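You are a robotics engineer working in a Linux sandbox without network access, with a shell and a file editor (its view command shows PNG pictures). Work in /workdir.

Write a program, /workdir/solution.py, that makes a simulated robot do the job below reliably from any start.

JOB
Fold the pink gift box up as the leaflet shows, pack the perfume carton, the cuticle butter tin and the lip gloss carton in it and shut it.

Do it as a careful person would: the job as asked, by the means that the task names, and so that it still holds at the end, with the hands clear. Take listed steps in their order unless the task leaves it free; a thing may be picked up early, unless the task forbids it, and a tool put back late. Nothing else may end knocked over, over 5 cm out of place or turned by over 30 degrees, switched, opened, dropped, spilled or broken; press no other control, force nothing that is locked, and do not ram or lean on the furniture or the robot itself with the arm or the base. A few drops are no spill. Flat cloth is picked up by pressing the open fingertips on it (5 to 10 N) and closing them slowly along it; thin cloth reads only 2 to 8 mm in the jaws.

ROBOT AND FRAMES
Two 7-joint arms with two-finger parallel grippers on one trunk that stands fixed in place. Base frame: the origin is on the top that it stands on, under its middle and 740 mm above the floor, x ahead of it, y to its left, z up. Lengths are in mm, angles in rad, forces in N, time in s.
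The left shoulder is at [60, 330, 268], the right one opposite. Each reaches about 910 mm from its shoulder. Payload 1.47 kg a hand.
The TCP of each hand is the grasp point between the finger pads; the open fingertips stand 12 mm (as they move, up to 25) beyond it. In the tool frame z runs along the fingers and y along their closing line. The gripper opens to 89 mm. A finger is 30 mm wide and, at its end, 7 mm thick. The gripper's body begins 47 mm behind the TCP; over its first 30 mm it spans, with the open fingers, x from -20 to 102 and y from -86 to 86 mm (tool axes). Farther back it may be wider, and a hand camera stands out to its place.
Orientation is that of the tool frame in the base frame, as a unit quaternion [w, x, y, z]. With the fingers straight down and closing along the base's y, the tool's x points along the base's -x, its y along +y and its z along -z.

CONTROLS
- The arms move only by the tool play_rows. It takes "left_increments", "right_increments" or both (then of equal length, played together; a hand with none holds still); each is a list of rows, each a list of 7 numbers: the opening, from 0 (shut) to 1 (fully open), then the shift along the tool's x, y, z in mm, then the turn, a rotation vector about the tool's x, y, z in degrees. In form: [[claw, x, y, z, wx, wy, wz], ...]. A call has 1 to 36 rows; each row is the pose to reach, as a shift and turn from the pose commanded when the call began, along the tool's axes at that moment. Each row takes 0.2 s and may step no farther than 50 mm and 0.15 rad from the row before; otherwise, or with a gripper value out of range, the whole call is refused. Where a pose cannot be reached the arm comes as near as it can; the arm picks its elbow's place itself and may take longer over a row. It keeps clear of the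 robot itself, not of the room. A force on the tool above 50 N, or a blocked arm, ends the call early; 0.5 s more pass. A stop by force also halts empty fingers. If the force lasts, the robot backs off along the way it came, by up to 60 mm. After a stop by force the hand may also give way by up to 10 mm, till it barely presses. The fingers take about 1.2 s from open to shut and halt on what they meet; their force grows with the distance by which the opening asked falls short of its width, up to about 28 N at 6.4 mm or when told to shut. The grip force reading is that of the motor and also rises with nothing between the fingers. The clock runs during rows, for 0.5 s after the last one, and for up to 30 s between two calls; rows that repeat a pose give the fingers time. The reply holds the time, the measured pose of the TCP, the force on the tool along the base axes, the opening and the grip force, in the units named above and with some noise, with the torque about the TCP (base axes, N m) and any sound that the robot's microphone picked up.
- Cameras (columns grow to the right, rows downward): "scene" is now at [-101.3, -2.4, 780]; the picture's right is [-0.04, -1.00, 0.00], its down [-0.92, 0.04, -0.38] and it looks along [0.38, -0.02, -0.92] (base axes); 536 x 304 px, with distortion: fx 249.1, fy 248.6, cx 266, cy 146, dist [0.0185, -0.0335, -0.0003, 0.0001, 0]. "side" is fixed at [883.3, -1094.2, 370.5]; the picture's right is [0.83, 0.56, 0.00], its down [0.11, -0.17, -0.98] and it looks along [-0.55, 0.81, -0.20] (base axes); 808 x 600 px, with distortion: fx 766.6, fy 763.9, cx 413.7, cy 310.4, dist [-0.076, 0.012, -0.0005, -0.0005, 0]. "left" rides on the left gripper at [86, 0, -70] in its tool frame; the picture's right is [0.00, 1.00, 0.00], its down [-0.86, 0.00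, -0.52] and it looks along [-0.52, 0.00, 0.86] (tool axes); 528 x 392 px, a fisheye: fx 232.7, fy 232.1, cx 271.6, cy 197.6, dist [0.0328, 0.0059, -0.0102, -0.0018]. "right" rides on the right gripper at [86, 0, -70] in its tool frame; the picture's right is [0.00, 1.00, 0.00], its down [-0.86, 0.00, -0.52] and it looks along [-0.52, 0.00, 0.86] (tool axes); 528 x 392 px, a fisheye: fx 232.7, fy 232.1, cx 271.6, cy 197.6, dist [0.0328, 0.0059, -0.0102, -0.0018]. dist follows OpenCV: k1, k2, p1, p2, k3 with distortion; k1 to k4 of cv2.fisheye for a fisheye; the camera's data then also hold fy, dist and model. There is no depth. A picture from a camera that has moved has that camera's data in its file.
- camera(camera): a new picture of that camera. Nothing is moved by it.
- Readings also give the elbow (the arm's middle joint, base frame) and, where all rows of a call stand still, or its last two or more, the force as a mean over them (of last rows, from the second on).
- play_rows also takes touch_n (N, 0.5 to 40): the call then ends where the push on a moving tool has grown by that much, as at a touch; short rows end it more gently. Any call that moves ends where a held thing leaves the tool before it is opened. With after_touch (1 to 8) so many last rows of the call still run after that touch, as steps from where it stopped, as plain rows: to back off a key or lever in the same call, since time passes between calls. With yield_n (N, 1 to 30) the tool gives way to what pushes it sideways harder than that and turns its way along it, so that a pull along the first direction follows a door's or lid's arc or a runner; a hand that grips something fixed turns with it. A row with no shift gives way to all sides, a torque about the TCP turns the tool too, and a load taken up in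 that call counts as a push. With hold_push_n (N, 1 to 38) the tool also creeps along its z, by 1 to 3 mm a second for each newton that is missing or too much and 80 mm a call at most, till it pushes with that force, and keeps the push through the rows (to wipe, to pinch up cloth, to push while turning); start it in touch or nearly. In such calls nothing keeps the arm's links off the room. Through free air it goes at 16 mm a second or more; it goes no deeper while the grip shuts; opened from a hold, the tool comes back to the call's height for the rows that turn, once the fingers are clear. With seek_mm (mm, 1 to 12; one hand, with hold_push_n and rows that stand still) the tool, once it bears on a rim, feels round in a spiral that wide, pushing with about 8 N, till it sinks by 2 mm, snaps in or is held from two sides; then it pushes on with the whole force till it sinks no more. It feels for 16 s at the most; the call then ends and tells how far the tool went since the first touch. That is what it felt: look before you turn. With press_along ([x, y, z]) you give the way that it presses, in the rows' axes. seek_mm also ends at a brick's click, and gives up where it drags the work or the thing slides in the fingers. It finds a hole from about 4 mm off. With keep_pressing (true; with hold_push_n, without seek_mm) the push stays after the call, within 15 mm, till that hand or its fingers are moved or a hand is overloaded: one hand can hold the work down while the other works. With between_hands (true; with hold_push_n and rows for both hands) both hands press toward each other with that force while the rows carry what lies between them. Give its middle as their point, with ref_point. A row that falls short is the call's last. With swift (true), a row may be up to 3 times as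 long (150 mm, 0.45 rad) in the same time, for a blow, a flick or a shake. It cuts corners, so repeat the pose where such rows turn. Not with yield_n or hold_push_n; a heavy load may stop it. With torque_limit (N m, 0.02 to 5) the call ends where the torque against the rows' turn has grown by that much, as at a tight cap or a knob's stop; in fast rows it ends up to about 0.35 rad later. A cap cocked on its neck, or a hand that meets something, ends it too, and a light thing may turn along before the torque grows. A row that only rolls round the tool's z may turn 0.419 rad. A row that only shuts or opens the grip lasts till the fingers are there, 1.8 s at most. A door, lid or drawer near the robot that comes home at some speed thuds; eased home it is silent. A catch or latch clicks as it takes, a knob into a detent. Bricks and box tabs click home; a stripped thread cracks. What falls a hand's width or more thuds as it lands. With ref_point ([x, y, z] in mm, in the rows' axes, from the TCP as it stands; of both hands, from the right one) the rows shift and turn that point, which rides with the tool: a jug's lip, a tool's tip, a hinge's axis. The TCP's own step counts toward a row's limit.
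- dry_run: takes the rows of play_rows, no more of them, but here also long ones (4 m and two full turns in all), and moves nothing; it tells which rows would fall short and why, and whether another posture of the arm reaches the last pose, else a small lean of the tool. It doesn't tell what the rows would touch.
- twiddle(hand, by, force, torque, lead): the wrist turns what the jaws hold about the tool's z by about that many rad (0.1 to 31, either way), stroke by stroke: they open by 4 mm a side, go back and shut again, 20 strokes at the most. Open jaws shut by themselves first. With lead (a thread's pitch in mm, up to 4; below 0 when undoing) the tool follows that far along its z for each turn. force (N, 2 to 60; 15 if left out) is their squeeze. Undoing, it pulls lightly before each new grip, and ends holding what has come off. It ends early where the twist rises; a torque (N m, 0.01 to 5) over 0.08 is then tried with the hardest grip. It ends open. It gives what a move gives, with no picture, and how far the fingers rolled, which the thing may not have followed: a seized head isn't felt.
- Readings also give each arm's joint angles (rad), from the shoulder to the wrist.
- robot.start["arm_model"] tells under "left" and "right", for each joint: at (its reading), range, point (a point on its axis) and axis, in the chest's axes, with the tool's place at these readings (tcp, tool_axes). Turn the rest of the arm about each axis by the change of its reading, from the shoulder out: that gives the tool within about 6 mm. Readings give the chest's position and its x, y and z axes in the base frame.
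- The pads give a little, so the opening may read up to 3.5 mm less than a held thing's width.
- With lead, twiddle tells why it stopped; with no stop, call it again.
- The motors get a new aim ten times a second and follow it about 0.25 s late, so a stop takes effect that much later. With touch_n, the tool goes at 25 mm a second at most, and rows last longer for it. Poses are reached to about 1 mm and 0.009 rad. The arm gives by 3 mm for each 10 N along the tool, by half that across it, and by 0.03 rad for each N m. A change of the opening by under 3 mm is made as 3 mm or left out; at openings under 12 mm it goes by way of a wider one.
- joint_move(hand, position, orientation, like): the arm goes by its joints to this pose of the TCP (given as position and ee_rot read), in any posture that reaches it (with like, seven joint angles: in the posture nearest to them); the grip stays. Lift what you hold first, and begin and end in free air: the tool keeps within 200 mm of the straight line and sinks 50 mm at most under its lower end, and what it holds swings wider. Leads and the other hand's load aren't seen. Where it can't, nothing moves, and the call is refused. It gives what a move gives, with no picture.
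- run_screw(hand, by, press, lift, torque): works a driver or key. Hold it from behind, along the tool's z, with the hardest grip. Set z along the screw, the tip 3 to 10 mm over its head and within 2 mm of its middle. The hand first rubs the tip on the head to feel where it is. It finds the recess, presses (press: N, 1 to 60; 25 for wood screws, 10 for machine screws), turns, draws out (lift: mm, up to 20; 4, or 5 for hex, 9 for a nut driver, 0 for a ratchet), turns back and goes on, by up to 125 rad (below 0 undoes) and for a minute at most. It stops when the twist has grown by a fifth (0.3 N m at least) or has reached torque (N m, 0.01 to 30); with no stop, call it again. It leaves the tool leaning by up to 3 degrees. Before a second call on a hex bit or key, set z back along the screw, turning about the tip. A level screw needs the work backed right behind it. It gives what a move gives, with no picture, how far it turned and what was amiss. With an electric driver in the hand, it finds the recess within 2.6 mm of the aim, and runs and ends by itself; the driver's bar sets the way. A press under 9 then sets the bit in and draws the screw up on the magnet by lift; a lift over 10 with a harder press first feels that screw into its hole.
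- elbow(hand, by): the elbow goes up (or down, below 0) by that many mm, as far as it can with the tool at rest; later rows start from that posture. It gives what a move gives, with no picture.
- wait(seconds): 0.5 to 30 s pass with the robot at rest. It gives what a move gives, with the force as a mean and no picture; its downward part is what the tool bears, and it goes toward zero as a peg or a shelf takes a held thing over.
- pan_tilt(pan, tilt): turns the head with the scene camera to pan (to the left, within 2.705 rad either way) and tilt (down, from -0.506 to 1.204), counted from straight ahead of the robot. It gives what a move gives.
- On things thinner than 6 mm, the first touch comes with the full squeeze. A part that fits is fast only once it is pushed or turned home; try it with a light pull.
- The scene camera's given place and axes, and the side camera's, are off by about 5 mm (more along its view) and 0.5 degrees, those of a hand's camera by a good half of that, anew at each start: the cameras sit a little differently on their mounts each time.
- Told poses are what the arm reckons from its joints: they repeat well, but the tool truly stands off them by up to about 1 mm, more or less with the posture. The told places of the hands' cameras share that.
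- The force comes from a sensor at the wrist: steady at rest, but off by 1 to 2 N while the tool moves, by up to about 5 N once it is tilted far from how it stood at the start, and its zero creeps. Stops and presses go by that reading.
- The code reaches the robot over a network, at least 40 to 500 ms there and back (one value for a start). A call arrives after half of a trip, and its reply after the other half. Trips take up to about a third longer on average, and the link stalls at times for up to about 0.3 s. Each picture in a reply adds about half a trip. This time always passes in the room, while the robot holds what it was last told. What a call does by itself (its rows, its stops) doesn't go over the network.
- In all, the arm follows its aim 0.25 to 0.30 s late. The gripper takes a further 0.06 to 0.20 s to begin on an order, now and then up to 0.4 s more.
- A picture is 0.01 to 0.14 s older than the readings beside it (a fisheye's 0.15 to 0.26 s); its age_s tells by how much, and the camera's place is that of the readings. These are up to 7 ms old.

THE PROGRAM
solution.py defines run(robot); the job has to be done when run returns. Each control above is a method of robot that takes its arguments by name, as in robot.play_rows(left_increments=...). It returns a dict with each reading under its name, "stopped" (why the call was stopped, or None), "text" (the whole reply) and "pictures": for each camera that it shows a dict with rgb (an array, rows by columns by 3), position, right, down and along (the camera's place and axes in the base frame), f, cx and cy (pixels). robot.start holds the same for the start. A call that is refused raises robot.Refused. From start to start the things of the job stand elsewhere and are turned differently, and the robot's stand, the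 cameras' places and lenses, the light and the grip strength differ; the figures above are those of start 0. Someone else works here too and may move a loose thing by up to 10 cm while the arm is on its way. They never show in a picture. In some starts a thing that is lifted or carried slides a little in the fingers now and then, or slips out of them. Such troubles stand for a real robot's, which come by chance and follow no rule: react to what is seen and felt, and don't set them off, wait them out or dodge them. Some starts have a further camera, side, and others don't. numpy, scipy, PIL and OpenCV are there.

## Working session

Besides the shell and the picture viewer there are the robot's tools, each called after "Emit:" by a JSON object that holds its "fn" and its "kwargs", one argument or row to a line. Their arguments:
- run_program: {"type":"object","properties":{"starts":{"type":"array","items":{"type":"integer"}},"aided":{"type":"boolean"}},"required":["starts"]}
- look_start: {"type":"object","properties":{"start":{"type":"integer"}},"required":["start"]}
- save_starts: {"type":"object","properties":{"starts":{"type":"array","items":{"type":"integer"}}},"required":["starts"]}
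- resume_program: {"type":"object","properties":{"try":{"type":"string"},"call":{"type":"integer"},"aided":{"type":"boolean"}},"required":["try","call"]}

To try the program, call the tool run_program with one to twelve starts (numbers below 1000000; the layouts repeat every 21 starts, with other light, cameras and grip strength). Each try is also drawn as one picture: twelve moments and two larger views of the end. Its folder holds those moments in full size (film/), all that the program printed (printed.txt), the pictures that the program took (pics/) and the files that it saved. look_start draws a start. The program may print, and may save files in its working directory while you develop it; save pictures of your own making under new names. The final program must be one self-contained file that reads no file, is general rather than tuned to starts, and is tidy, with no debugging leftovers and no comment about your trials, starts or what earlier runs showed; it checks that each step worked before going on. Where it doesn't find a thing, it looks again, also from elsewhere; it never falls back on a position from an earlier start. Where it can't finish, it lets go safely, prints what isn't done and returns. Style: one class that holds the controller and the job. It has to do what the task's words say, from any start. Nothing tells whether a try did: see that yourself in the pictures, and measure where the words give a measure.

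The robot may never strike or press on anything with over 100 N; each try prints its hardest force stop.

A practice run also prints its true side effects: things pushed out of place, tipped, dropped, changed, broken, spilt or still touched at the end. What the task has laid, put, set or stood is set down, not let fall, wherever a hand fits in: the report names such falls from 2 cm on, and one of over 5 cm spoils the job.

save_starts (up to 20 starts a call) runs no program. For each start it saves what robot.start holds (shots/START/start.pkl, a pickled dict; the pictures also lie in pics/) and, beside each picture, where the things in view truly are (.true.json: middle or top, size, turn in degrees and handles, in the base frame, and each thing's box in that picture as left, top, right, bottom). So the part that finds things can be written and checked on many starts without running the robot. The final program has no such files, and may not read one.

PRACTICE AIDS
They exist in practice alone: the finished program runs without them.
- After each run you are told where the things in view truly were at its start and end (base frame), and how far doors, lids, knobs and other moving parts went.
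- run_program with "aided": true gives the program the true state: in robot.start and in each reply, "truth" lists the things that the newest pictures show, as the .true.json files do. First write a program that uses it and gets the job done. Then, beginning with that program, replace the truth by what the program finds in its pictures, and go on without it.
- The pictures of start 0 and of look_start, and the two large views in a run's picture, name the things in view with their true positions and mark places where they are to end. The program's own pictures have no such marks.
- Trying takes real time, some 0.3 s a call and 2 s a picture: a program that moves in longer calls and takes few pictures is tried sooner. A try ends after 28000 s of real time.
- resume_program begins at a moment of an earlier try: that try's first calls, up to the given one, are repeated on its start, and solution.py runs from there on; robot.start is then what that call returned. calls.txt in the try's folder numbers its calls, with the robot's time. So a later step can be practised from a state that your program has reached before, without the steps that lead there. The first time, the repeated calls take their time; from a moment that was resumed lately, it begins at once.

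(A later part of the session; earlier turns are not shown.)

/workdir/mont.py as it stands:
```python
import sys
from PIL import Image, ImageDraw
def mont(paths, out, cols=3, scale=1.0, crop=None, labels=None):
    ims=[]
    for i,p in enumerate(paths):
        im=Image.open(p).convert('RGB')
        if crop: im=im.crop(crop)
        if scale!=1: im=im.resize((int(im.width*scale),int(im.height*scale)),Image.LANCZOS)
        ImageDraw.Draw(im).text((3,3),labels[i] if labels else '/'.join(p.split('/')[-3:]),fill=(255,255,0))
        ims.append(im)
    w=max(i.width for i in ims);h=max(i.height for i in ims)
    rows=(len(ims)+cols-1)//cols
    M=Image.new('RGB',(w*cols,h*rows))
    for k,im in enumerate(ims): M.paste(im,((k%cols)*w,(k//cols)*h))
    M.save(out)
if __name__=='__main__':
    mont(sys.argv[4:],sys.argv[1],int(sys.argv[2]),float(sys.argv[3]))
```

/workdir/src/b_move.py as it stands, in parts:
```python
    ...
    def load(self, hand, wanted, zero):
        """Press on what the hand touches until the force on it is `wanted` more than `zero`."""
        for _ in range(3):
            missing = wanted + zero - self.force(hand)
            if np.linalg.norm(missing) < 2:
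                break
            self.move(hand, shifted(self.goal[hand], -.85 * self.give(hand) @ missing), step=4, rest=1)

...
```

Emit:
{"fn": "run_program", "kwargs": {
  "starts": [2],
  "aided": true
}}

```text
start 2: the program ran to its end; ended at 313 s after 117 calls; force stops 0; side effects: none; picture: runs/062_start2/film.png
truly, at the start (base frame, mm): pink gift box middle [100.0, -158.0, 2.0], turned -94.0 degrees; perfume carton middle [186.0, -546.0, 13.0], turned -83.0 degrees; pink gift box inside top [104.0, -158.0, 3.0], turned -94.0 degrees; cuticle butter tin middle [107.0, -556.0, 13.0], turned -83.0 degrees; lip gloss carton middle [256.0, -538.0, 13.0], turned -83.0 degrees; gift box leaflet middle [492.0, -152.0, 133.0], turned -94.0 degrees; present tray middle [177.0, -548.0, 5.0], turned -83.0 degrees; pink gift box left lid wing middle [277.0, -65.0, 2.0], turned to 0.0 degrees (shut 90.0, open 0.0); pink gift box tuck flap middle [349.0, -175.0, 2.0], turned to -0.0 degrees (shut 90.0, open 0.0); pink gift box lid middle [269.0, -170.0, 2.0], turned to -0.0 degrees (shut 90.0, open 0.0); pink gift box left back ear middle [192.0, -50.0, 2.0], turned to 0.0 degrees (shut 90.0, open 0.0); pink gift box right inner wall middle [87.0, -352.0, 2.0], turned to 0.0 degrees (shut 90.0, open 0.0); pink gift box back wall middle [186.0, -164.0, 2.0], turned to -0.0 degrees (shut 90.0, open 0.0); pink gift box right wall top middle [89.0, -318.0, 2.0], turned to 0.0 degrees (shut 90.0, open 0.0); pink gift box right lid wing middle [262.0, -275.0, 2.0], turned to 0.0 degrees (shut 90.0, open 0.0); pink gift box right outer wall middle [92.0, -283.0, 2.0], turned to -0.0 degrees (shut 90.0, open 0.0)
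truly, at the end (base frame, mm): pink gift box middle [244.0, 164.0, 2.0], turned 101.0 degrees; perfume carton middle [186.0, -546.0, 13.0], turned -83.0 degrees; pink gift box inside top [240.0, 163.0, 3.0], turned 101.0 degrees; cuticle butter tin middle [107.0, -556.0, 13.0], turned -83.0 degrees; lip gloss carton middle [256.0, -538.0, 13.0], turned -83.0 degrees; pink gift box left front ear middle [349.0, 69.0, 2.0], turned to 0.1 degrees (shut 90.0, open 0.0); pink gift box front wall middle [327.0, 180.0, 2.0], turned to 0.1 degrees (shut 90.0, open 0.0); pink gift box left outer wall middle [269.0, 41.0, 2.0], turned to -0.0 degrees (shut 90.0, open 0.0); pink gift box left wall top middle [276.0, 7.0, 2.0], turned to 0.2 degrees (shut 90.0, open 0.0); gift box leaflet middle [492.0, -152.0, 133.0], turned -94.0 degrees; pink gift box left inner wall middle [282.0, -27.0, 2.0], turned to 0.0 degrees (shut 90.0, open 0.0); pink gift box right front ear middle [304.0, 292.0, 2.0], turned to 0.0 degrees (shut 90.0, open 0.0); pink gift box left back ear middle [184.0, 35.0, 2.0], turned to 0.0 degrees (shut 90.0, open 0.0); pink gift box back wall middle [160.0, 147.0, 2.0], turned to -0.0 degrees (shut 90.0, open 0.0); pink gift box left lid wing middle [99.0, 27.0, 2.0], turned to 0.1 degrees (shut 90.0, open 0.0); pink gift box right outer wall middle [219.0, 286.0, 2.0], turned to -0.0 degrees (shut 90.0, open 0.0)
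truly, parts that move: pink gift box left lid wing turns from 90 (shut) to 0 (open) degrees: 0 at the start, 0 to 0.1 on the way, 0.1 at the end; pink gift box tuck flap turns from 90 (shut) to 0 (open) degrees: -0 at the start, -0 to 0.1 on the way, 0.1 at the end; pink gift box lid turns from 90 (shut) to 0 (open) degrees: -0 at the start, -0 to -0 on the way, 0 at the end; pink gift box left back ear turns from 90 (shut) to 0 (open) degrees: 0 at the start, 0 to 0 on the way, 0 at the end; pink gift box right inner wall turns from 90 (shut) to 0 (open) degrees: 0 at the start, 0 to 0 on the way, 0 at the end; pink gift box back wall turns from 90 (shut) to 0 (open) degrees: -0 at the start, -0 to -0 on the way, -0 at the end; pink gift box right wall top turns from 90 (shut) to 0 (open) degrees: 0 at the start, 0 to 0 on the way, 0 at the end; pink gift box right lid wing turns from 90 (shut) to 0 (open) degrees: 0 at the start, 0 to 0 on the way, 0 at the end
55 N
#105   ! stopped in row 19 (left hand): the arm was blocked (forearm on something outside); the commanded pose is now the measured one
#106   ! the left forearm leant on something, up to 54 N
#106   ! hardest press of base, trunk or arm so far: 55 N
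#106   ! stopped in row 6 (left hand): the arm was blocked (forearm on something outside); the commanded pose is now the measured one
#107   ! the left forearm leant on something, up to 50 N
#107   ! hardest press of base, trunk or arm so far: 55 N
#107   ! stopped in row 8 (left hand): the arm was blocked (forearm on something outside); the commanded pose is now the measured one
#108   ! the left forearm leant on something, up to 55 N
#108   ! hardest press of base, trunk or arm so far: 55 N
#108   ! stopped in row 5 (left hand): the arm was blocked (forearm on something outside); the commanded pose is now the measured one
#109 look 3 0.90 [244. 164. 101.] err u-0.3 v-0.4 y+0.3 
#110   ! the left forearm leant on something, up to 63 N
#110   ! hardest press of base, trunk or arm so far: 58 N
#110   ! stopped in row 5 (left hand): the arm was blocked (forearm on something outside); the commanded pose is now the measured one
Trying again to fold the front wall up: stopped in row 5 (left hand): the arm was blocked (forearm on something outside); the commanded pose is now the measured one
#113   ! the left forearm leant on something, up to 49 N
#113   ! hardest press of base, trunk or arm so far: 58 N
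#113   ! stopped in row 5 (left hand): the arm was blocked (forearm on something outside); the commanded pose is now the measured one
#114   ! the left forearm leant on something, up to 39 N
#114   ! hardest press of base, trunk or arm so far: 58 N
#114   ! stopped in row 5 (left hand): the arm was blocked (forearm on something outside); the commanded pose is now the measured one
#115   ! the left forearm leant on something, up to 8 N
#115   ! hardest press of base, trunk or arm so far: 58 N
#116   ! the left forearm leant on something, up to 7 N
#116   ! hardest press of base, trunk or arm so far: 58 N
#117 look 3 0.94 [244. 164. 101.] err u-0.4 v-0.3 y+0.5 
BLOCKED 117 could not fold the front wall up [[-1.67, 0.22, 2.36, 2.06, -0.22, 1.27, 0.1], [-0.04, -0.8, 0.48, 2.3, 0.59, 1.64, 0.14]]
         ~^^^    d.fold_tray()  File "/workdir/job.py", line 1554, in fold_tray    ~~~~~~~~~^^^^^^^^^^^^^^^^^^^^^^^^^^^^^^^^^^^^^^^^^^^^^^^^^^^^^^^^    self.ensure(what, lambda: self.folds[crease] > angle, step, *arguments)
```

```bash
cd /workdir; cat runs/062_start2/full.txt | grep -v '  !' | cut -c1-170 | head -75
```

```text
#10 [16/2] survey [0.91, 1.01, 0.73] [ 340. -165.  270.] [1220.  810.] [ 393.1 -141.7  266.3] [ 174.5 -542.2    7.4] [ 100. -152.  264.]
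#13 [27/3]  view left 0.73 161 err u+3.5 v-2.5 y-0.0 
#16 [36/4]  view left 0.77 246 err u-0.4 v-0.4 y+0.3 
#17 [39/5]  view right 0.76 333 err u-0.6 v-0.6 y+0.0 
#20 [46/6]  view left 0.77 454 err u-1.0 v-0.5 y-0.0 
#23 [53/7]  view left 0.78 611 err u-1.0 v-0.3 y+0.1 
#23 [54/8] route right 13.9
#28 [66/8]  view left 0.80 764 err u-1.0 v-0.2 y-0.0 
#28 [66/8] look 6 0.80 [ 100. -158.  -94.] err u-1.0 v-0.2 y-0.0 
#28 [67/9] STEP fold the front wall up
#28 [67/9] 49.7 right [  99.9 -157.   266. ] (-1, array([-1., -0., -0.]))
#28 [76/18] drag 0.3 left [-114.  130.    0.] [0. 0. 0.] -45
#38 [108/20]  view left 0.85 166 err u-1.3 v-0.7 y-0.3 
#38 [108/20] look 1 0.85 [  71.  -98. -117.] err u-1.3 v-0.7 y-0.3 
#38 [108/20] 48.3 right [ 71.  -96.5 242.7] (-1, array([1., 0., 0.]))
#38 [108/20] drag 0.4 left [-114.  130.    0.] [0. 0. 0.] -45
#48 [136/22]  view left 0.82 155 err u-1.2 v-0.7 y-0.5 
#48 [136/22] look 1 0.82 [  72.  -30. -140.] err u-1.2 v-0.7 y-0.5 
#48 [136/22] 49.4 right [ 72.4 -28.7 219.5] (-1, array([-1., -0., -0.]))
#48 [136/22] drag 0.2 left [-114.  130.    0.] [0. 0. 0.] -45
#58 [159/24]  view left 0.81 162 err u-1.0 v-1.0 y-0.1 
#58 [159/24] look 1 0.81 [  99.   34. -164.] err u-1.0 v-1.0 y-0.1 
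#58 [159/24] 50.2 right [ 99.7  35.2 195.9] (-1, array([-1., -0., -0.]))
#58 [159/24] drag 0.2 left [-114.   42.    0.] [0. 0. 0.] -45
#68 [179/25]  view left 0.61 101 err u-1.0 v-2.3 y-0.4 
#68 [179/25] look 1 0.61 [112.  72. 177.] err u-1.0 v-2.3 y-0.4 
#68 [179/25] STEP fold the front wall up
#68 [179/25] 76.3 right [113.1  74.3 176.6] (-1, array([-1., -0., -0.]))
#68 [187/33] drag 0.2 left [-114.   42.    0.] [0. 0. 0.] -45
#78 [214/34]  view left 0.75 99 err u-0.8 v-1.0 y+0.3 
#78 [214/34] look 1 0.75 [134. 109. 157.] err u-0.8 v-1.0 y+0.3 
#78 [214/34] STEP fold the front wall up
#78 [214/34] 117.5 right [135.1 109.6 157.3] (1, array([1., 0., 0.]))
#78 [222/42] drag 0.2 left [-114.   42.    0.] [0. 0. 0.] -45
#87 [247/43]  view left 0.76 78 err u+0.4 v-1.9 y-1.3 
#88 [249/44]  view right 0.76 78 err u+0.4 v-1.9 y-1.3 
#88 [250/44] route left 19.9
#89 [254/45] route left 19.9
#90 [256/45] route left 19.9
#91 [258/45] route left 19.9
#93 [260/46]  view scene 0.88 219 err u+0.4 v-1.3 y-1.0 
#93 [260/46] look 3 0.88 [185. 151. 129.] err u+0.4 v-1.3 y-1.0 
#93 [260/46] STEP fold the front wall up
#93 [260/46] 54.5 left [185.8 152.1 128. ] (-1, array([-1., -0., -0.]))
#93 [268/53] drag 0.2 left [-114.   42.    0.] [0. 0. 0.] -45
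#93 [268/54] route left 19.6
#103 [298/55]  view left 0.83 89 err u-0.4 v-0.0 y+0.5 
#104 [300/55]  view right 0.82 89 err u-0.4 v-0.1 y+0.4 
#109 [314/58]  view scene 0.90 240 err u-0.3 v-0.4 y+0.3 
#109 [314/58] look 3 0.90 [244. 164. 101.] err u-0.3 v-0.4 y+0.3 
#109 [314/58] STEP fold the front wall up
#109 [314/58] 1.7 left [244.5 163.8 101.3] (-1, array([-1., -0., -0.]))
#109 [321/65] drag 0.4 right [0. 0. 0.] [25. 35.  0.] 0
#111 [330/66]  view left 0.92 82 err u+0.1 v-0.5 y+0.4 
#112 [332/67]  view right 0.92 82 err u+0.1 v-0.5 y+0.4 
#117 [343/69]  view right 0.94 258 err u-0.4 v-0.3 y+0.5 
#117 [343/69] look 3 0.94 [244. 164. 101.] err u-0.4 v-0.3 y+0.5 
```

View /workdir/runs/062_start2/film.png

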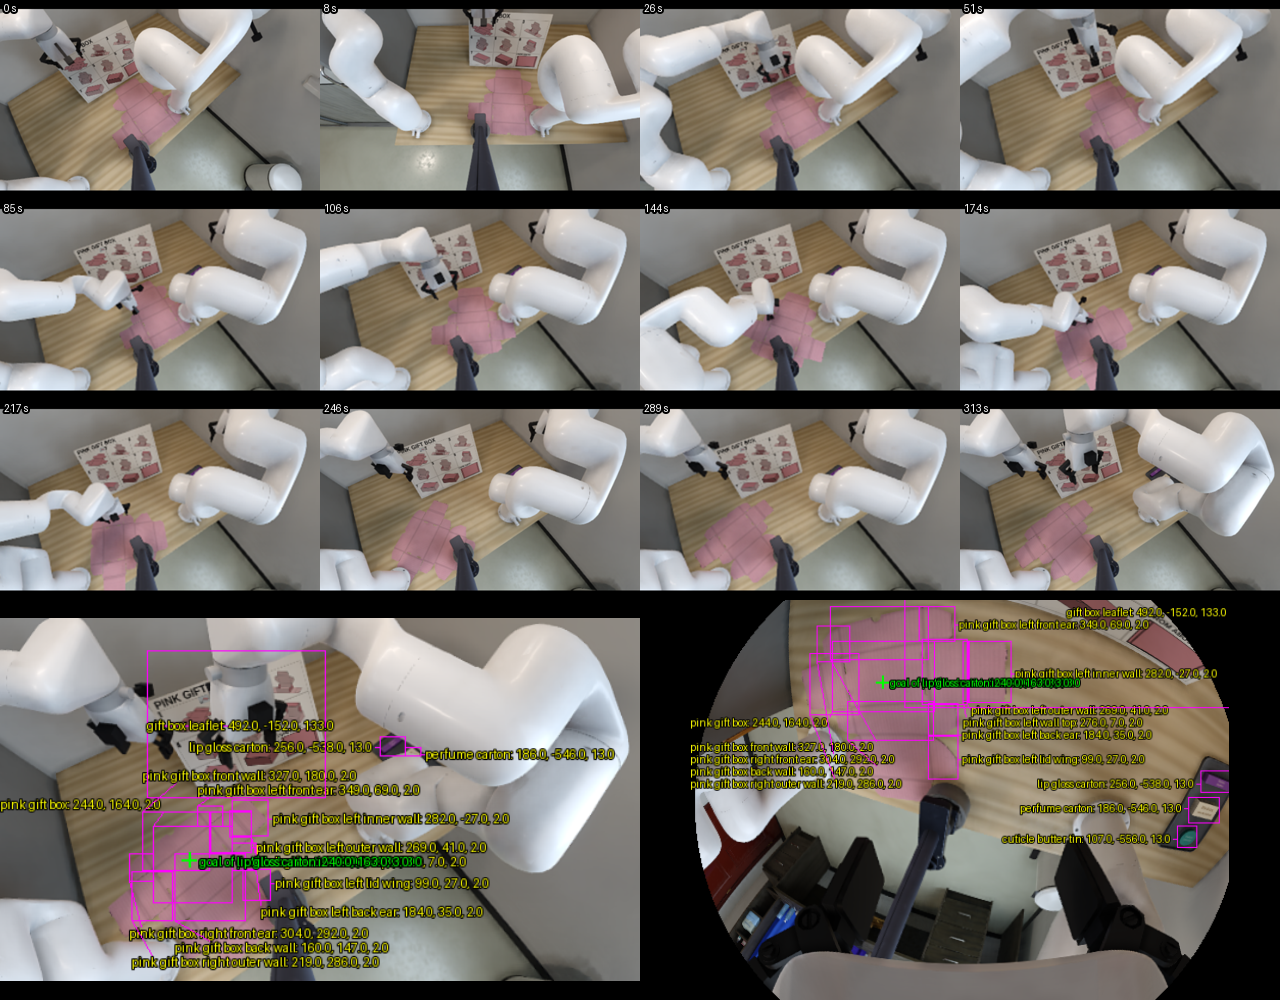

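```bash
cd /workdir && grep -v 'leant\|hardest' runs/062_start2/printed.txt | cut -c1-250 | head -40; cat > jl.py <<'E'
import sys,pickle,numpy as np
np.set_printoptions(precision=2,suppress=True,linewidth=200)
r,h,a,b=sys.argv[1],sys.argv[2],int(sys.argv[3]),int(sys.argv[4])
L=pickle.load(open(r+'/log.pkl','rb')); last=None
for k,x in enumerate(L,1):
    if a<=k<=b and h+'_position' in x:
        p=np.array(x[h+'_position'])
        if last is None or np.linalg.norm(p-last)>8 or x.get('stopped'): print(k,p.round().astype(int),np.array(x[h+'_joint angles']),np.round(x[h+'_elbow']).astype(int),np.round(x[h+'_wrist_force']).astype(int),(x.get('stopped') or '')[:50])
        last=p
E
python jl.py runs/062_start2 left 1 117
```

```text
#10 survey [0.91, 1.01, 0.73] [ 340. -165.  270.] [1220.  810.] [ 393.1 -141.7  266.3] [ 174.5 -542.2    7.4] [ 100. -152.  264.]
#23 route right 13.9
#28 look 6 0.80 [ 100. -158.  -94.] err u-1.0 v-0.2 y-0.0 
[0.73, 0.56, 0.41, 0.08, 0.11, 0.13, 1.92, 2.12, 2.26, 0.28, 0.22, 0.27]
#28 49.7 right [  99.9 -157.   266. ] (-1, array([-1., -0., -0.]))
#38 look 1 0.85 [  71.  -98. -117.] err u-1.3 v-0.7 y-0.3 
#38 48.3 right [ 71.  -96.5 242.7] (-1, array([1., 0., 0.]))
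#48 look 1 0.82 [  72.  -30. -140.] err u-1.2 v-0.7 y-0.5 
#48 49.4 right [ 72.4 -28.7 219.5] (-1, array([-1., -0., -0.]))
#58 look 1 0.81 [  99.   34. -164.] err u-1.0 v-1.0 y-0.1 
#58 50.2 right [ 99.7  35.2 195.9] (-1, array([-1., -0., -0.]))
#66   ! stopped in row 3 (left hand): the arm was blocked (forearm on something outside); the commanded pose is now the measured one
Trying again to fold the front wall up: stopped in row 3 (left hand): the arm was blocked (forearm on something outside); the commanded pose is now the measured one
#67   ! stopped in row 2 (left hand): the arm was blocked (forearm on something outside); the commanded pose is now the measured one
#68 look 1 0.61 [112.  72. 177.] err u-1.0 v-2.3 y-0.4 
#68 76.3 right [113.1  74.3 176.6] (-1, array([-1., -0., -0.]))
#76   ! stopped in row 3 (left hand): the arm was blocked (forearm on something outside); the commanded pose is now the measured one
Trying again to fold the front wall up: stopped in row 3 (left hand): the arm was blocked (forearm on something outside); the commanded pose is now the measured one
#77   ! stopped in row 2 (left hand): the arm was blocked (forearm on something outside); the commanded pose is now the measured one
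#78 look 1 0.75 [134. 109. 157.] err u-0.8 v-1.0 y+0.3 
#78 117.5 right [135.1 109.6 157.3] (1, array([1., 0., 0.]))
#85   ! stopped in row 3 (left hand): the arm was blocked (forearm on something outside); the commanded pose is now the measured one
Trying again to fold the front wall up: stopped in row 3 (left hand): the arm was blocked (forearm on something outside); the commanded pose is now the measured one
#86   ! stopped in row 4 (left hand): the arm was blocked (forearm on something outside); the commanded pose is now the measured one
#88 route left 19.9
#89   ! stopped in row 11 (left hand): the arm was blocked; the commanded pose is now the measured one
#89 route left 19.9
#90   ! stopped in row 8 (left hand): the arm was blocked (forearm on something outside); the commanded pose is now the measured one
#90 route left 19.9
#91   ! stopped in row 5 (left hand): the arm was blocked (forearm on something outside); the commanded pose is now the measured one
#91 route left 19.9
#92   ! stopped in row 5 (left hand): the arm was blocked (forearm on something outside); the commanded pose is now the measured one
#93 look 3 0.88 [185. 151. 129.] err u+0.4 v-1.3 y-1.0 
#93 54.5 left [185.8 152.1 128. ] (-1, array([-1., -0., -0.]))
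#93 route left 19.6
#101   ! stopped in row 3 (left hand): the arm was blocked (forearm on something outside); the commanded pose is now the measured one
Trying again to fold the front wall up: stopped in row 3 (left hand): the arm was blocked (forearm on something outside); the commanded pose is now the measured one
#102   ! stopped in row 2 (left hand): the arm was blocked (forearm on something outside); the commanded pose is now the measured one
#105   ! stopped in row 19 (left hand): the arm was blocked (forearm on something outside); the commanded pose is now the measured one
#106   ! stopped in row 6 (left hand): the arm was blocked (forearm on something outside); the commanded pose is now the measured one
1 [462 -16 280] [ 0.53  0.18  0.2   1.67 -0.04  1.29 -2.4 ] [145 268 547] [0 0 0] 
12 [ 302 -162  203] [0.73 0.5  0.3  1.48 0.23 1.43 0.95] [186 196 502] [0 1 0] 
14 [ 209 -108  131] [ 0.73  0.12  0.52  2.22 -0.08  0.82 -1.67] [102 258 554] [0 0 0] 
18 [289  14 178] [ 0.44 -0.11  0.28  2.32  0.49  1.12 -0.27] [ 71 309 565] [1 1 0] 
21 [ 297 -152  360] [ 0.7   0.25  0.5   1.38 -0.12  1.55 -0.55] [134 235 540] [0 0 0] 
26 [232 -41 361] [ 0.64 -0.26  0.43  1.9   0.11  1.48 -2.45] [ 25 329 564] [0 0 0] 
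29 [239 -52  75] [ 0.49  0.13  0.64  2.41 -0.13  0.63 -0.09] [116 265 553] [0 0 0] 
31 [238 -52  26] [ 0.54  0.28  0.56  2.42 -0.31  0.5   0.04] [152 242 537] [0 0 0] 
32 [238 -52  15] [ 0.56  0.31  0.54  2.42 -0.35  0.48  0.07] [159 236 533] [1 0 0] stopped in row 9 (left hand): the force on the too
35 [238 -53  84] [ 0.07  0.18  1.06  2.4  -0.25  0.67 -1.43] [133 279 552] [0 0 0] stopped in row 3 (left hand): the held thing left 
36 [240 -55 162] [-0.01 -0.15  1.12  2.31  0.17  0.9  -1.74] [ 39 283 561] [0 0 0] 
37 [253 -67 204] [0.01 0.21 1.   1.98 0.2  1.29 0.94] [149 285 548] [ 1  0 -1] 
39 [238 -54  75] [ 0.02  0.25  1.11  2.4  -0.36  0.67 -0.32] [154 281 546] [0 0 0] 
41 [239 -55  25] [ 0.2   0.4   0.89  2.39 -0.6   0.57 -0.15] [194 261 525] [1 0 0] 
42 [239 -55  15] [ 0.23  0.43  0.85  2.38 -0.64  0.56 -0.13] [200 256 520] [1 0 0] stopped in row 9 (left hand): the force on the too
45 [239 -54  94] [-0.28  0.45  1.43  2.37 -0.63  0.81 -1.55] [202 317 529] [0 0 0] stopped in row 3 (left hand): the held thing left 
46 [241 -58 162] [-0.5   0.45  1.72  2.27 -0.53  1.01 -1.6 ] [190 342 535] [0 0 0] 
47 [259 -14 204] [-0.89 -0.01  1.75  2.11  0.35  1.34  0.72] [ 92 287 561] [ 1  1 -1] 
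49 [243 -56  75] [-0.8  -0.34  1.94  2.37  0.5   0.71  1.77] [ 15 212 538] [0 0 0] 
50 [243 -56  25] [-0.99 -0.47  2.16  2.36  0.7   0.63  1.63] [  9 173 515] [1 0 0] 
51 [244 -57  15] [-1.03 -0.49  2.21  2.36  0.73  0.6   1.62] [ 12 166 512] [0 0 0] stopped in row 9 (left hand): the force on the too
54 [243 -56  92] [-1.06 -0.14  2.19  2.38  0.18  0.69  0.57] [ 63 248 554] [1 0 0] stopped in row 3 (left hand): the held thing left 
55 [244 -58 161] [-0.98  0.09  2.12  2.29 -0.09  0.9   0.78] [ 96 304 562] [1 0 0] 
56 [269 -44 202] [-1.29 -0.34  2.13  1.84  0.41  1.55  0.2 ] [ 68 200 535] [ 0  0 -1] 
59 [220  26  75] [-1.15  0.21  2.19  2.68 -0.29  0.6   1.9 ] [112 341 561] [0 0 0] 
61 [221  26  25] [-1.   -0.09  2.12  2.7   0.19  0.4   1.54] [ 69 261 558] [1 0 0] 
62 [221  26  15] [-1.05 -0.15  2.2   2.7   0.33  0.38  1.44] [ 60 245 553] [ 0 -1  0] stopped in row 9 (left hand): the force on the too
65 [220  27  94] [-1.27  0.26  2.33  2.67 -0.31  0.68  0.48] [109 358 560] [0 0 0] stopped in row 3 (left hand): the held thing left 
66 [221  26 125] [-1.29  0.36  2.37  2.62 -0.35  0.81  0.52] [114 385 556] [0 0 0] stopped in row 3 (left hand): the arm was blocked 
67 [220  26 128] [-1.29  0.36  2.38  2.62 -0.36  0.83  0.53] [114 386 555] [0 0 0] stopped in row 2 (left hand): the arm was blocked 
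69 [224  26  76] [-1.39  0.16  2.44  2.68 -0.17  0.6   1.46] [ 95 331 564] [0 0 0] 
71 [225  26  25] [-1.31 -0.07  2.41  2.69  0.1   0.41  1.27] [ 79 264 558] [0 0 0] 
72 [225  25  15] [-1.32 -0.12  2.44  2.69  0.2   0.37  1.2 ] [ 75 250 554] [0 0 1] stopped in row 9 (left hand): the force on the too
75 [225  25  84] [-1.45  0.18  2.51  2.67 -0.19  0.63  0.05] [ 92 336 564] [1 0 0] stopped in row 3 (left hand): the held thing left 
76 [221  22 153] [-1.47  0.35  2.58  2.57 -0.26  0.91  0.12] [ 94 386 558] [0 0 0] stopped in row 3 (left hand): the arm was blocked 
77 [219  23 159] [-1.46  0.36  2.59  2.55 -0.26  0.94  0.12] [ 94 388 558] [0 0 0] stopped in row 2 (left hand): the arm was blocked 
79 [224  27  75] [-1.48  0.15  2.54  2.68 -0.15  0.59  1.11] [ 90 329 564] [0 0 0] 
80 [225  26  26] [-1.41 -0.05  2.5   2.7   0.09  0.4   0.94] [ 82 268 558] [ 0 -1  0] 
81 [224  27  15] [-1.41 -0.1   2.52  2.7   0.17  0.36  0.87] [ 79 253 555] [1 0 1] stopped in row 9 (left hand): the force on the too
84 [224  28  86] [-1.52  0.19  2.57  2.68 -0.17  0.62 -0.3 ] [ 89 340 564] [0 0 0] stopped in row 3 (left hand): the held thing left 
85 [219  12 147] [-1.5   0.3   2.62  2.56 -0.21  0.86 -0.24] [ 89 372 561] [0 0 0] stopped in row 3 (left hand): the arm was blocked 
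86 [216   0 180] [-1.46  0.32  2.63  2.47 -0.22  0.98 -0.22] [ 91 376 560] [0 0 0] stopped in row 4 (left hand): the arm was blocked 
89 [377  44 255] [-1.62  0.21  2.41  2.13 -0.17  1.19  0.05] [ 94 355 563] [0 0 0] stopped in row 11 (left hand): the arm was blocked
90 [393  67 265] [-1.63  0.23  2.38  2.1  -0.19  1.22  0.1 ] [ 94 363 562] [0 0 0] stopped in row 8 (left hand): the arm was blocked 
91 [393  68 265] [-1.63  0.23  2.37  2.1  -0.19  1.23  0.11] [ 95 363 562] [0 0 0] stopped in row 5 (left hand): the arm was blocked 
92 [396  72 265] [-1.63  0.23  2.37  2.1  -0.2   1.24  0.12] [ 95 362 562] [0 0 0] stopped in row 5 (left hand): the arm was blocked 
94 [224  36  76] [-1.49  0.18  2.52  2.71 -0.2   0.6   0.62] [ 91 339 564] [0 0 0] 
96 [223  36  26] [-1.39 -0.02  2.46  2.73  0.04  0.39  0.45] [ 84 278 560] [0 0 0] 
97 [223  37  16] [-1.39 -0.07  2.48  2.73  0.14  0.35  0.39] [ 80 262 557] [0 0 1] stopped in row 9 (left hand): the force on the too
100 [223  37  96] [-1.5   0.27  2.54  2.7  -0.24  0.67 -0.77] [ 92 363 562] [1 0 0] stopped in row 3 (left hand): the held thing left 
101 [224  36 118] [-1.51  0.33  2.55  2.67 -0.27  0.75 -0.75] [ 92 382 559] [0 0 0] stopped in row 3 (left hand): the arm was blocked 
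102 [222  26 120] [-1.47  0.29  2.55  2.63 -0.25  0.77 -0.74] [ 93 369 561] [1 0 0] stopped in row 2 (left hand): the arm was blocked 
105 [382  52 241] [-1.67  0.2   2.44  2.16 -0.16  1.14 -0.1 ] [ 92 353 563] [0 0 0] stopped in row 19 (left hand): the arm was blocked
106 [399  65 260] [-1.67  0.2   2.4   2.1  -0.17  1.2  -0.02] [ 93 352 563] [0 0 0] stopped in row 6 (left hand): the arm was blocked 
107 [407  82 269] [-1.68  0.22  2.39  2.09 -0.19  1.24  0.06] [ 93 361 562] [0 0 0] stopped in row 8 (left hand): the arm was blocked 
108 [410  87 273] [-1.68  0.22  2.37  2.07 -0.19  1.26  0.07] [ 93 360 562] [1 0 0] stopped in row 5 (left hand): the arm was blocked 
110 [411  90 272] [-1.68  0.22  2.37  2.07 -0.2   1.27  0.09] [ 94 360 562] [0 0 0] stopped in row 5 (left hand): the arm was blocked 
113 [414  92 272] [-1.67  0.21  2.36  2.06 -0.21  1.27  0.09] [ 94 360 562] [0 0 0] stopped in row 5 (left hand): the arm was blocked 
114 [415  94 272] [-1.67  0.21  2.36  2.06 -0.22  1.27  0.1 ] [ 94 360 562] [0 0 0] stopped in row 5 (left hand): the arm was blocked 
```

```bash
cd /workdir && cat kin.py; python - <<'E'
import pickle,numpy as np
np.set_printoptions(precision=2,suppress=True,linewidth=200)
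s=pickle.load(open('shots/0/start.pkl','rb'))
for h in ('left','right'):
    m=s['arm_model'][h]; print(h,m.keys() if isinstance(m,dict) else type(m))
    for j in m['joints'] if isinstance(m,dict) and 'joints' in m else []: print('  ',j)
E
python mont.py v/a.png 2 1 shots/0/pics/000_side.png shots/0/pics/000_scene.png
```

```text
import numpy as np, pickle
from scipy.spatial.transform import Rotation as Rot
def rod(a,t):
    K=np.array([[0,-a[2],a[1]],[a[2],0,-a[0]],[-a[1],a[0],0]]); return np.eye(3)+np.sin(t)*K+(1-np.cos(t))*K@K
class Arm:
    def __init__(s,start,h):
        m=start['arm_model'][h]; C=np.array(start['chest axes']).T; c=np.array(start['chest position'])
        s.at=np.array(m['at']); s.rng=np.array(m['range']); s.pt=np.array(m['point'])@C.T+c; s.ax=np.array(m['axis'])@C.T
        s.ax/=np.linalg.norm(s.ax,axis=1)[:,None]
        s.tcp=C@m['tcp']+c; s.R0=C@np.array(m['tool_axes']).T
    def fk(s,q):
        R=np.eye(3); t=np.zeros(3); P=[];A=[]
        for i in range(7):
            P.append(R@s.pt[i]+t); A.append(R@s.ax[i])
            Ri=rod(s.ax[i],q[i]-s.at[i]); t=R@(s.pt[i]-Ri@s.pt[i])+t; R=R@Ri
        return R@s.tcp+t,R@s.R0,np.array(P),np.array(A)
    def ik(s,p,R,q,rest=None,it=60):
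        q=np.array(q,float)
        for k in range(it):
            pc,Rc,P,A=s.fk(q)
            e=np.r_[(p-pc)/300,Rot.from_matrix(R@Rc.T).as_rotvec()]
            J=np.vstack([np.cross(A,pc-P).T/300,A.T]); Ji=J.T@np.linalg.inv(J@J.T+1e-4*np.eye(6))
            dq=Ji@e
            if rest is not None and k<it-8: dq+=(np.eye(7)-Ji@J)@rest(q)*0.4
            m=np.abs(dq).max()
            q=np.clip(q+dq*min(1,0.3/max(m,1e-9)),s.rng[:,0],s.rng[:,1])
            if m<1e-4: break
        return q,np.linalg.norm(e[:3])*300+np.linalg.norm(e[3:])*100
if __name__=='__main__':
    np.set_printoptions(precision=2,suppress=True)
    st=pickle.load(open('shots/0/start.pkl','rb'))
    for h in ('left','right'):
        a=Arm(st,h); p,R,P,A=a.fk(np.zeros(7)); print(p,R,P,A,sep='\n')
    for k in range(20):
        st=pickle.load(open(f'shots/{k}/start.pkl','rb')); print(k,st['left_position'],st['left_joint angles'],st['right_position'],st['right_joint angles'],st['head pan, tilt'])
left dict_keys(['at', 'range', 'point', 'axis', 'slides', 'tcp', 'tool_axes'])
right dict_keys(['at', 'range', 'point', 'axis', 'slides', 'tcp', 'tool_axes'])
```

View /workdir/v/a.png

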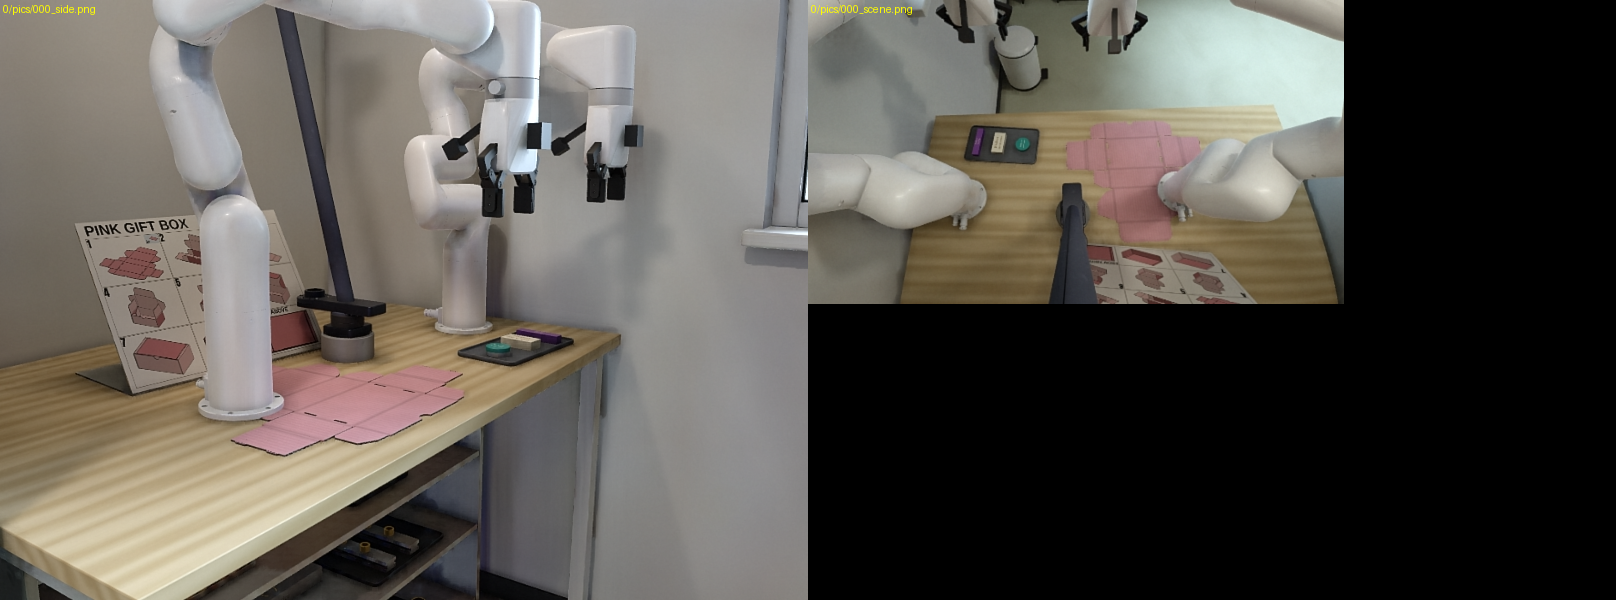

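```bash
cd /workdir && python jl.py runs/062_start2 right 1 117; python - <<'E'
import pickle,numpy as np
np.set_printoptions(precision=2,suppress=True,linewidth=200)
for k in range(20):
    st=pickle.load(open(f'shots/{k}/start.pkl','rb')); print(k,*[x for h in ('left','right') for x in (np.round(st[h+'_position']).astype(int),np.array(st[h+'_joint angles']))])
print(st['arm_model']['left']['range'])
E
```

```text
1 [  66 -624  289] [-1.51 -0.64 -0.03  2.43 -0.02  1.35  1.61] [  50 -197  534] [0 0 0] 
24 [ 200 -572  290] [-0.85 -0.7  -0.15  2.46 -0.09  1.38  0.1 ] [ -45 -222  525] [0 0 0] 
32 [ 200 -573  291] [-0.85 -0.7  -0.14  2.46 -0.1   1.38  0.1 ] [ -45 -222  525] [0 0 0] stopped in row 9 (left hand): the force on the too
35 [ 200 -573  291] [-0.85 -0.7  -0.14  2.46 -0.1   1.38  0.1 ] [ -45 -222  525] [0 0 0] stopped in row 3 (left hand): the held thing left 
42 [ 200 -573  291] [-0.85 -0.7  -0.14  2.46 -0.1   1.38  0.1 ] [ -45 -222  525] [0 0 0] stopped in row 9 (left hand): the force on the too
45 [ 200 -573  291] [-0.85 -0.7  -0.14  2.46 -0.1   1.38  0.1 ] [ -45 -223  525] [0 0 0] stopped in row 3 (left hand): the held thing left 
51 [ 200 -573  291] [-0.85 -0.7  -0.14  2.46 -0.1   1.38  0.1 ] [ -45 -222  525] [0 0 0] stopped in row 9 (left hand): the force on the too
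54 [ 201 -573  291] [-0.85 -0.7  -0.14  2.46 -0.1   1.38  0.1 ] [ -45 -222  525] [0 0 0] stopped in row 3 (left hand): the held thing left 
62 [ 200 -573  291] [-0.85 -0.7  -0.14  2.46 -0.1   1.38  0.1 ] [ -45 -222  525] [0 0 0] stopped in row 9 (left hand): the force on the too
65 [ 201 -573  291] [-0.85 -0.7  -0.14  2.46 -0.1   1.38  0.1 ] [ -45 -223  525] [0 0 0] stopped in row 3 (left hand): the held thing left 
66 [ 201 -573  291] [-0.85 -0.7  -0.14  2.46 -0.1   1.38  0.1 ] [ -45 -222  525] [0 0 0] stopped in row 3 (left hand): the arm was blocked 
67 [ 201 -573  291] [-0.85 -0.7  -0.14  2.46 -0.1   1.38  0.1 ] [ -45 -222  525] [0 0 0] stopped in row 2 (left hand): the arm was blocked 
72 [ 200 -573  291] [-0.85 -0.7  -0.14  2.46 -0.1   1.38  0.1 ] [ -45 -222  525] [0 0 0] stopped in row 9 (left hand): the force on the too
75 [ 201 -573  291] [-0.85 -0.7  -0.14  2.46 -0.1   1.38  0.1 ] [ -45 -222  525] [0 0 0] stopped in row 3 (left hand): the held thing left 
76 [ 201 -572  291] [-0.85 -0.7  -0.14  2.46 -0.1   1.38  0.1 ] [ -45 -222  525] [0 0 0] stopped in row 3 (left hand): the arm was blocked 
77 [ 201 -573  291] [-0.85 -0.7  -0.14  2.46 -0.1   1.38  0.1 ] [ -45 -222  525] [0 0 0] stopped in row 2 (left hand): the arm was blocked 
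81 [ 200 -573  291] [-0.85 -0.7  -0.14  2.46 -0.1   1.38  0.1 ] [ -45 -222  525] [0 0 0] stopped in row 9 (left hand): the force on the too
84 [ 200 -573  291] [-0.85 -0.7  -0.14  2.46 -0.1   1.38  0.1 ] [ -45 -223  525] [0 0 0] stopped in row 3 (left hand): the held thing left 
85 [ 200 -573  291] [-0.85 -0.7  -0.14  2.46 -0.1   1.38  0.1 ] [ -45 -222  525] [0 0 0] stopped in row 3 (left hand): the arm was blocked 
86 [ 200 -573  291] [-0.85 -0.7  -0.14  2.46 -0.1   1.38  0.1 ] [ -45 -222  525] [0 0 0] stopped in row 4 (left hand): the arm was blocked 
89 [ 200 -573  291] [-0.85 -0.7  -0.14  2.46 -0.1   1.38  0.1 ] [ -45 -222  525] [0 0 0] stopped in row 11 (left hand): the arm was blocked
90 [ 201 -572  291] [-0.85 -0.7  -0.14  2.46 -0.1   1.38  0.1 ] [ -45 -222  525] [0 0 0] stopped in row 8 (left hand): the arm was blocked 
91 [ 201 -572  291] [-0.85 -0.7  -0.14  2.46 -0.1   1.38  0.1 ] [ -45 -222  525] [0 0 0] stopped in row 5 (left hand): the arm was blocked 
92 [ 201 -572  291] [-0.85 -0.7  -0.14  2.46 -0.1   1.38  0.1 ] [ -45 -222  525] [0 0 0] stopped in row 5 (left hand): the arm was blocked 
97 [ 200 -573  291] [-0.85 -0.7  -0.14  2.46 -0.1   1.38  0.1 ] [ -45 -223  525] [0 0 0] stopped in row 9 (left hand): the force on the too
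100 [ 201 -573  291] [-0.85 -0.7  -0.14  2.46 -0.1   1.38  0.1 ] [ -45 -223  525] [0 0 0] stopped in row 3 (left hand): the held thing left 
101 [ 201 -573  291] [-0.85 -0.7  -0.14  2.46 -0.1   1.38  0.1 ] [ -45 -223  525] [0 0 0] stopped in row 3 (left hand): the arm was blocked 
102 [ 200 -573  291] [-0.85 -0.7  -0.14  2.46 -0.1   1.38  0.1 ] [ -45 -222  525] [0 0 0] stopped in row 2 (left hand): the arm was blocked 
105 [ 200 -573  291] [-0.85 -0.7  -0.14  2.46 -0.1   1.38  0.1 ] [ -45 -222  525] [0 0 0] stopped in row 19 (left hand): the arm was blocked
106 [ 200 -573  291] [-0.85 -0.7  -0.14  2.46 -0.1   1.38  0.1 ] [ -45 -223  525] [0 0 0] stopped in row 6 (left hand): the arm was blocked 
107 [ 201 -572  291] [-0.85 -0.7  -0.14  2.46 -0.1   1.38  0.1 ] [ -45 -222  525] [0 0 0] stopped in row 8 (left hand): the arm was blocked 
108 [ 201 -572  291] [-0.85 -0.7  -0.14  2.46 -0.1   1.38  0.1 ] [ -45 -222  525] [0 0 0] stopped in row 5 (left hand): the arm was blocked 
110 [ 201 -572  291] [-0.85 -0.7  -0.14  2.46 -0.1   1.38  0.1 ] [ -45 -222  525] [0 0 0] stopped in row 5 (left hand): the arm was blocked 
113 [ 201 -572  291] [-0.85 -0.7  -0.14  2.46 -0.1   1.38  0.1 ] [ -45 -222  525] [0 0 0] stopped in row 5 (left hand): the arm was blocked 
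114 [ 201 -572  291] [-0.85 -0.7  -0.14  2.46 -0.1   1.38  0.1 ] [ -45 -222  525] [0 0 0] stopped in row 5 (left hand): the arm was blocked 
115 [239 -89 341] [-0.04 -0.81  0.48  2.3   0.59  1.64  0.14] [-118 -300  505] [1 0 0] 
0 [414 208 310] [ 0.44 -0.36 -0.09  2.16 -0.03  1.34 -2.78] [379 -98 302] [ 0.86 -0.29 -0.2   2.12 -0.06  1.31 -2.46]
1 [381 263 328] [ 0.26 -0.51 -0.04  2.23 -0.02  1.42 -2.91] [388 -52 328] [ 0.62 -0.17  0.07  1.93  0.01  1.38 -2.45]
2 [462 -16 280] [ 0.53  0.18  0.2   1.67 -0.04  1.29 -2.4 ] [  66 -624  289] [-1.51 -0.64 -0.03  2.43 -0.02  1.35  1.61]
3 [458 -71 245] [ 0.6   0.32  0.23  1.59 -0.07  1.24 -2.3 ] [  67 -623  253] [-1.5  -0.64 -0.04  2.53 -0.03  1.25  1.62]
4 [386 -68 335] [ 0.79  0.12  0.11  1.59 -0.01  1.43 -2.25] [  67 -624  245] [-1.5  -0.63 -0.04  2.55 -0.03  1.22  1.62]
5 [360 154 333] [ 0.46 -0.45  0.05  2.17  0.02  1.42 -2.63] [ 407 -219  308] [ 1.37 -0.62 -0.8   2.17 -0.44  1.45 -2.42]
6 [455  86 246] [ 0.42 -0.03  0.13  2.02  0.01  1.15 -2.59] [ 412 -211  297] [ 1.14 -0.48 -0.66  2.19 -0.3   1.35 -2.54]
7 [388 -51 337] [ 0.79  0.08  0.07  1.63 -0.01  1.43 -2.28] [  68 -730  343] [-1.5  -0.26 -0.04  1.99 -0.01  1.42  1.6 ]
8 [ 66 624 343] [-1.44 -0.63 -0.07  2.27 -0.04  1.5   1.64] [390  37 295] [ 0.75  0.05  0.09  1.79 -0.    1.3  -2.3 ]
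9 [507 223 326] [ 0.03 -0.07  0.2   1.84  0.01  1.37 -2.92] [ 443 -136  279] [ 1.14 -0.2  -0.61  2.07 -0.12  1.24 -2.57]
10 [435 160 239] [ 0.82 -0.21 -0.36  2.22 -0.08  1.12 -2.64] [ 511 -298  240] [ 1.82 -0.98 -1.27  2.   -0.92  1.56 -2.37]
11 [457 -76 273] [ 0.67  0.32  0.15  1.51 -0.05  1.32 -2.31] [  67 -623  289] [-1.44 -0.64 -0.09  2.43 -0.05  1.36  1.65]
12 [458 -64 258] [ 0.7   0.29  0.09  1.58 -0.03  1.27 -2.34] [  66 -624  266] [-1.54 -0.64 -0.01  2.49 -0.    1.29  1.59]
13 [347 406 339] [-0.93 -0.71  0.45  2.26  0.29  1.54  2.55] [462   4 312] [ 0.53  0.15  0.18  1.62 -0.03  1.38 -2.43]
14 [388 -56 280] [ 0.78  0.1   0.09  1.78 -0.01  1.27 -2.27] [  66 -624  236] [-1.48 -0.63 -0.07  2.57 -0.04  1.2   1.63]
15 [407 220 274] [ 0.4  -0.38 -0.08  2.29 -0.03  1.24 -2.8 ] [ 378 -103  318] [ 0.86 -0.31 -0.21  2.09 -0.06  1.36 -2.46]
16 [462 -29 236] [ 0.64  0.23  0.09  1.74 -0.02  1.18 -2.4 ] [  66 -624  291] [-1.44 -0.64 -0.08  2.42 -0.05  1.36  1.65]
17 [ 66 624 248] [-1.51 -0.63 -0.03  2.54 -0.02  1.23  1.61] [385  70 306] [ 0.82  0.13  0.07  1.66 -0.01  1.35 -2.25]
18 [502 -50 257] [ 0.58  0.38  0.16  1.47 -0.06  1.3  -2.39] [  68 -730  322] [-1.5  -0.27 -0.04  2.05 -0.01  1.36  1.6 ]
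19 [389 -50 293] [ 0.77  0.08  0.1   1.76 -0.01  1.3  -2.28] [  66 -624  335] [-1.42 -0.64 -0.09  2.29 -0.05  1.48  1.65]
[[-3.05433, 3.05433], [-2.02458, 2.05949], [-3.05433, 3.05433], [-0.05236, 3.15905], [-3.05433, 3.05433], [-1.65806, 3.10669], [-3.05433, 3.05433]]
```

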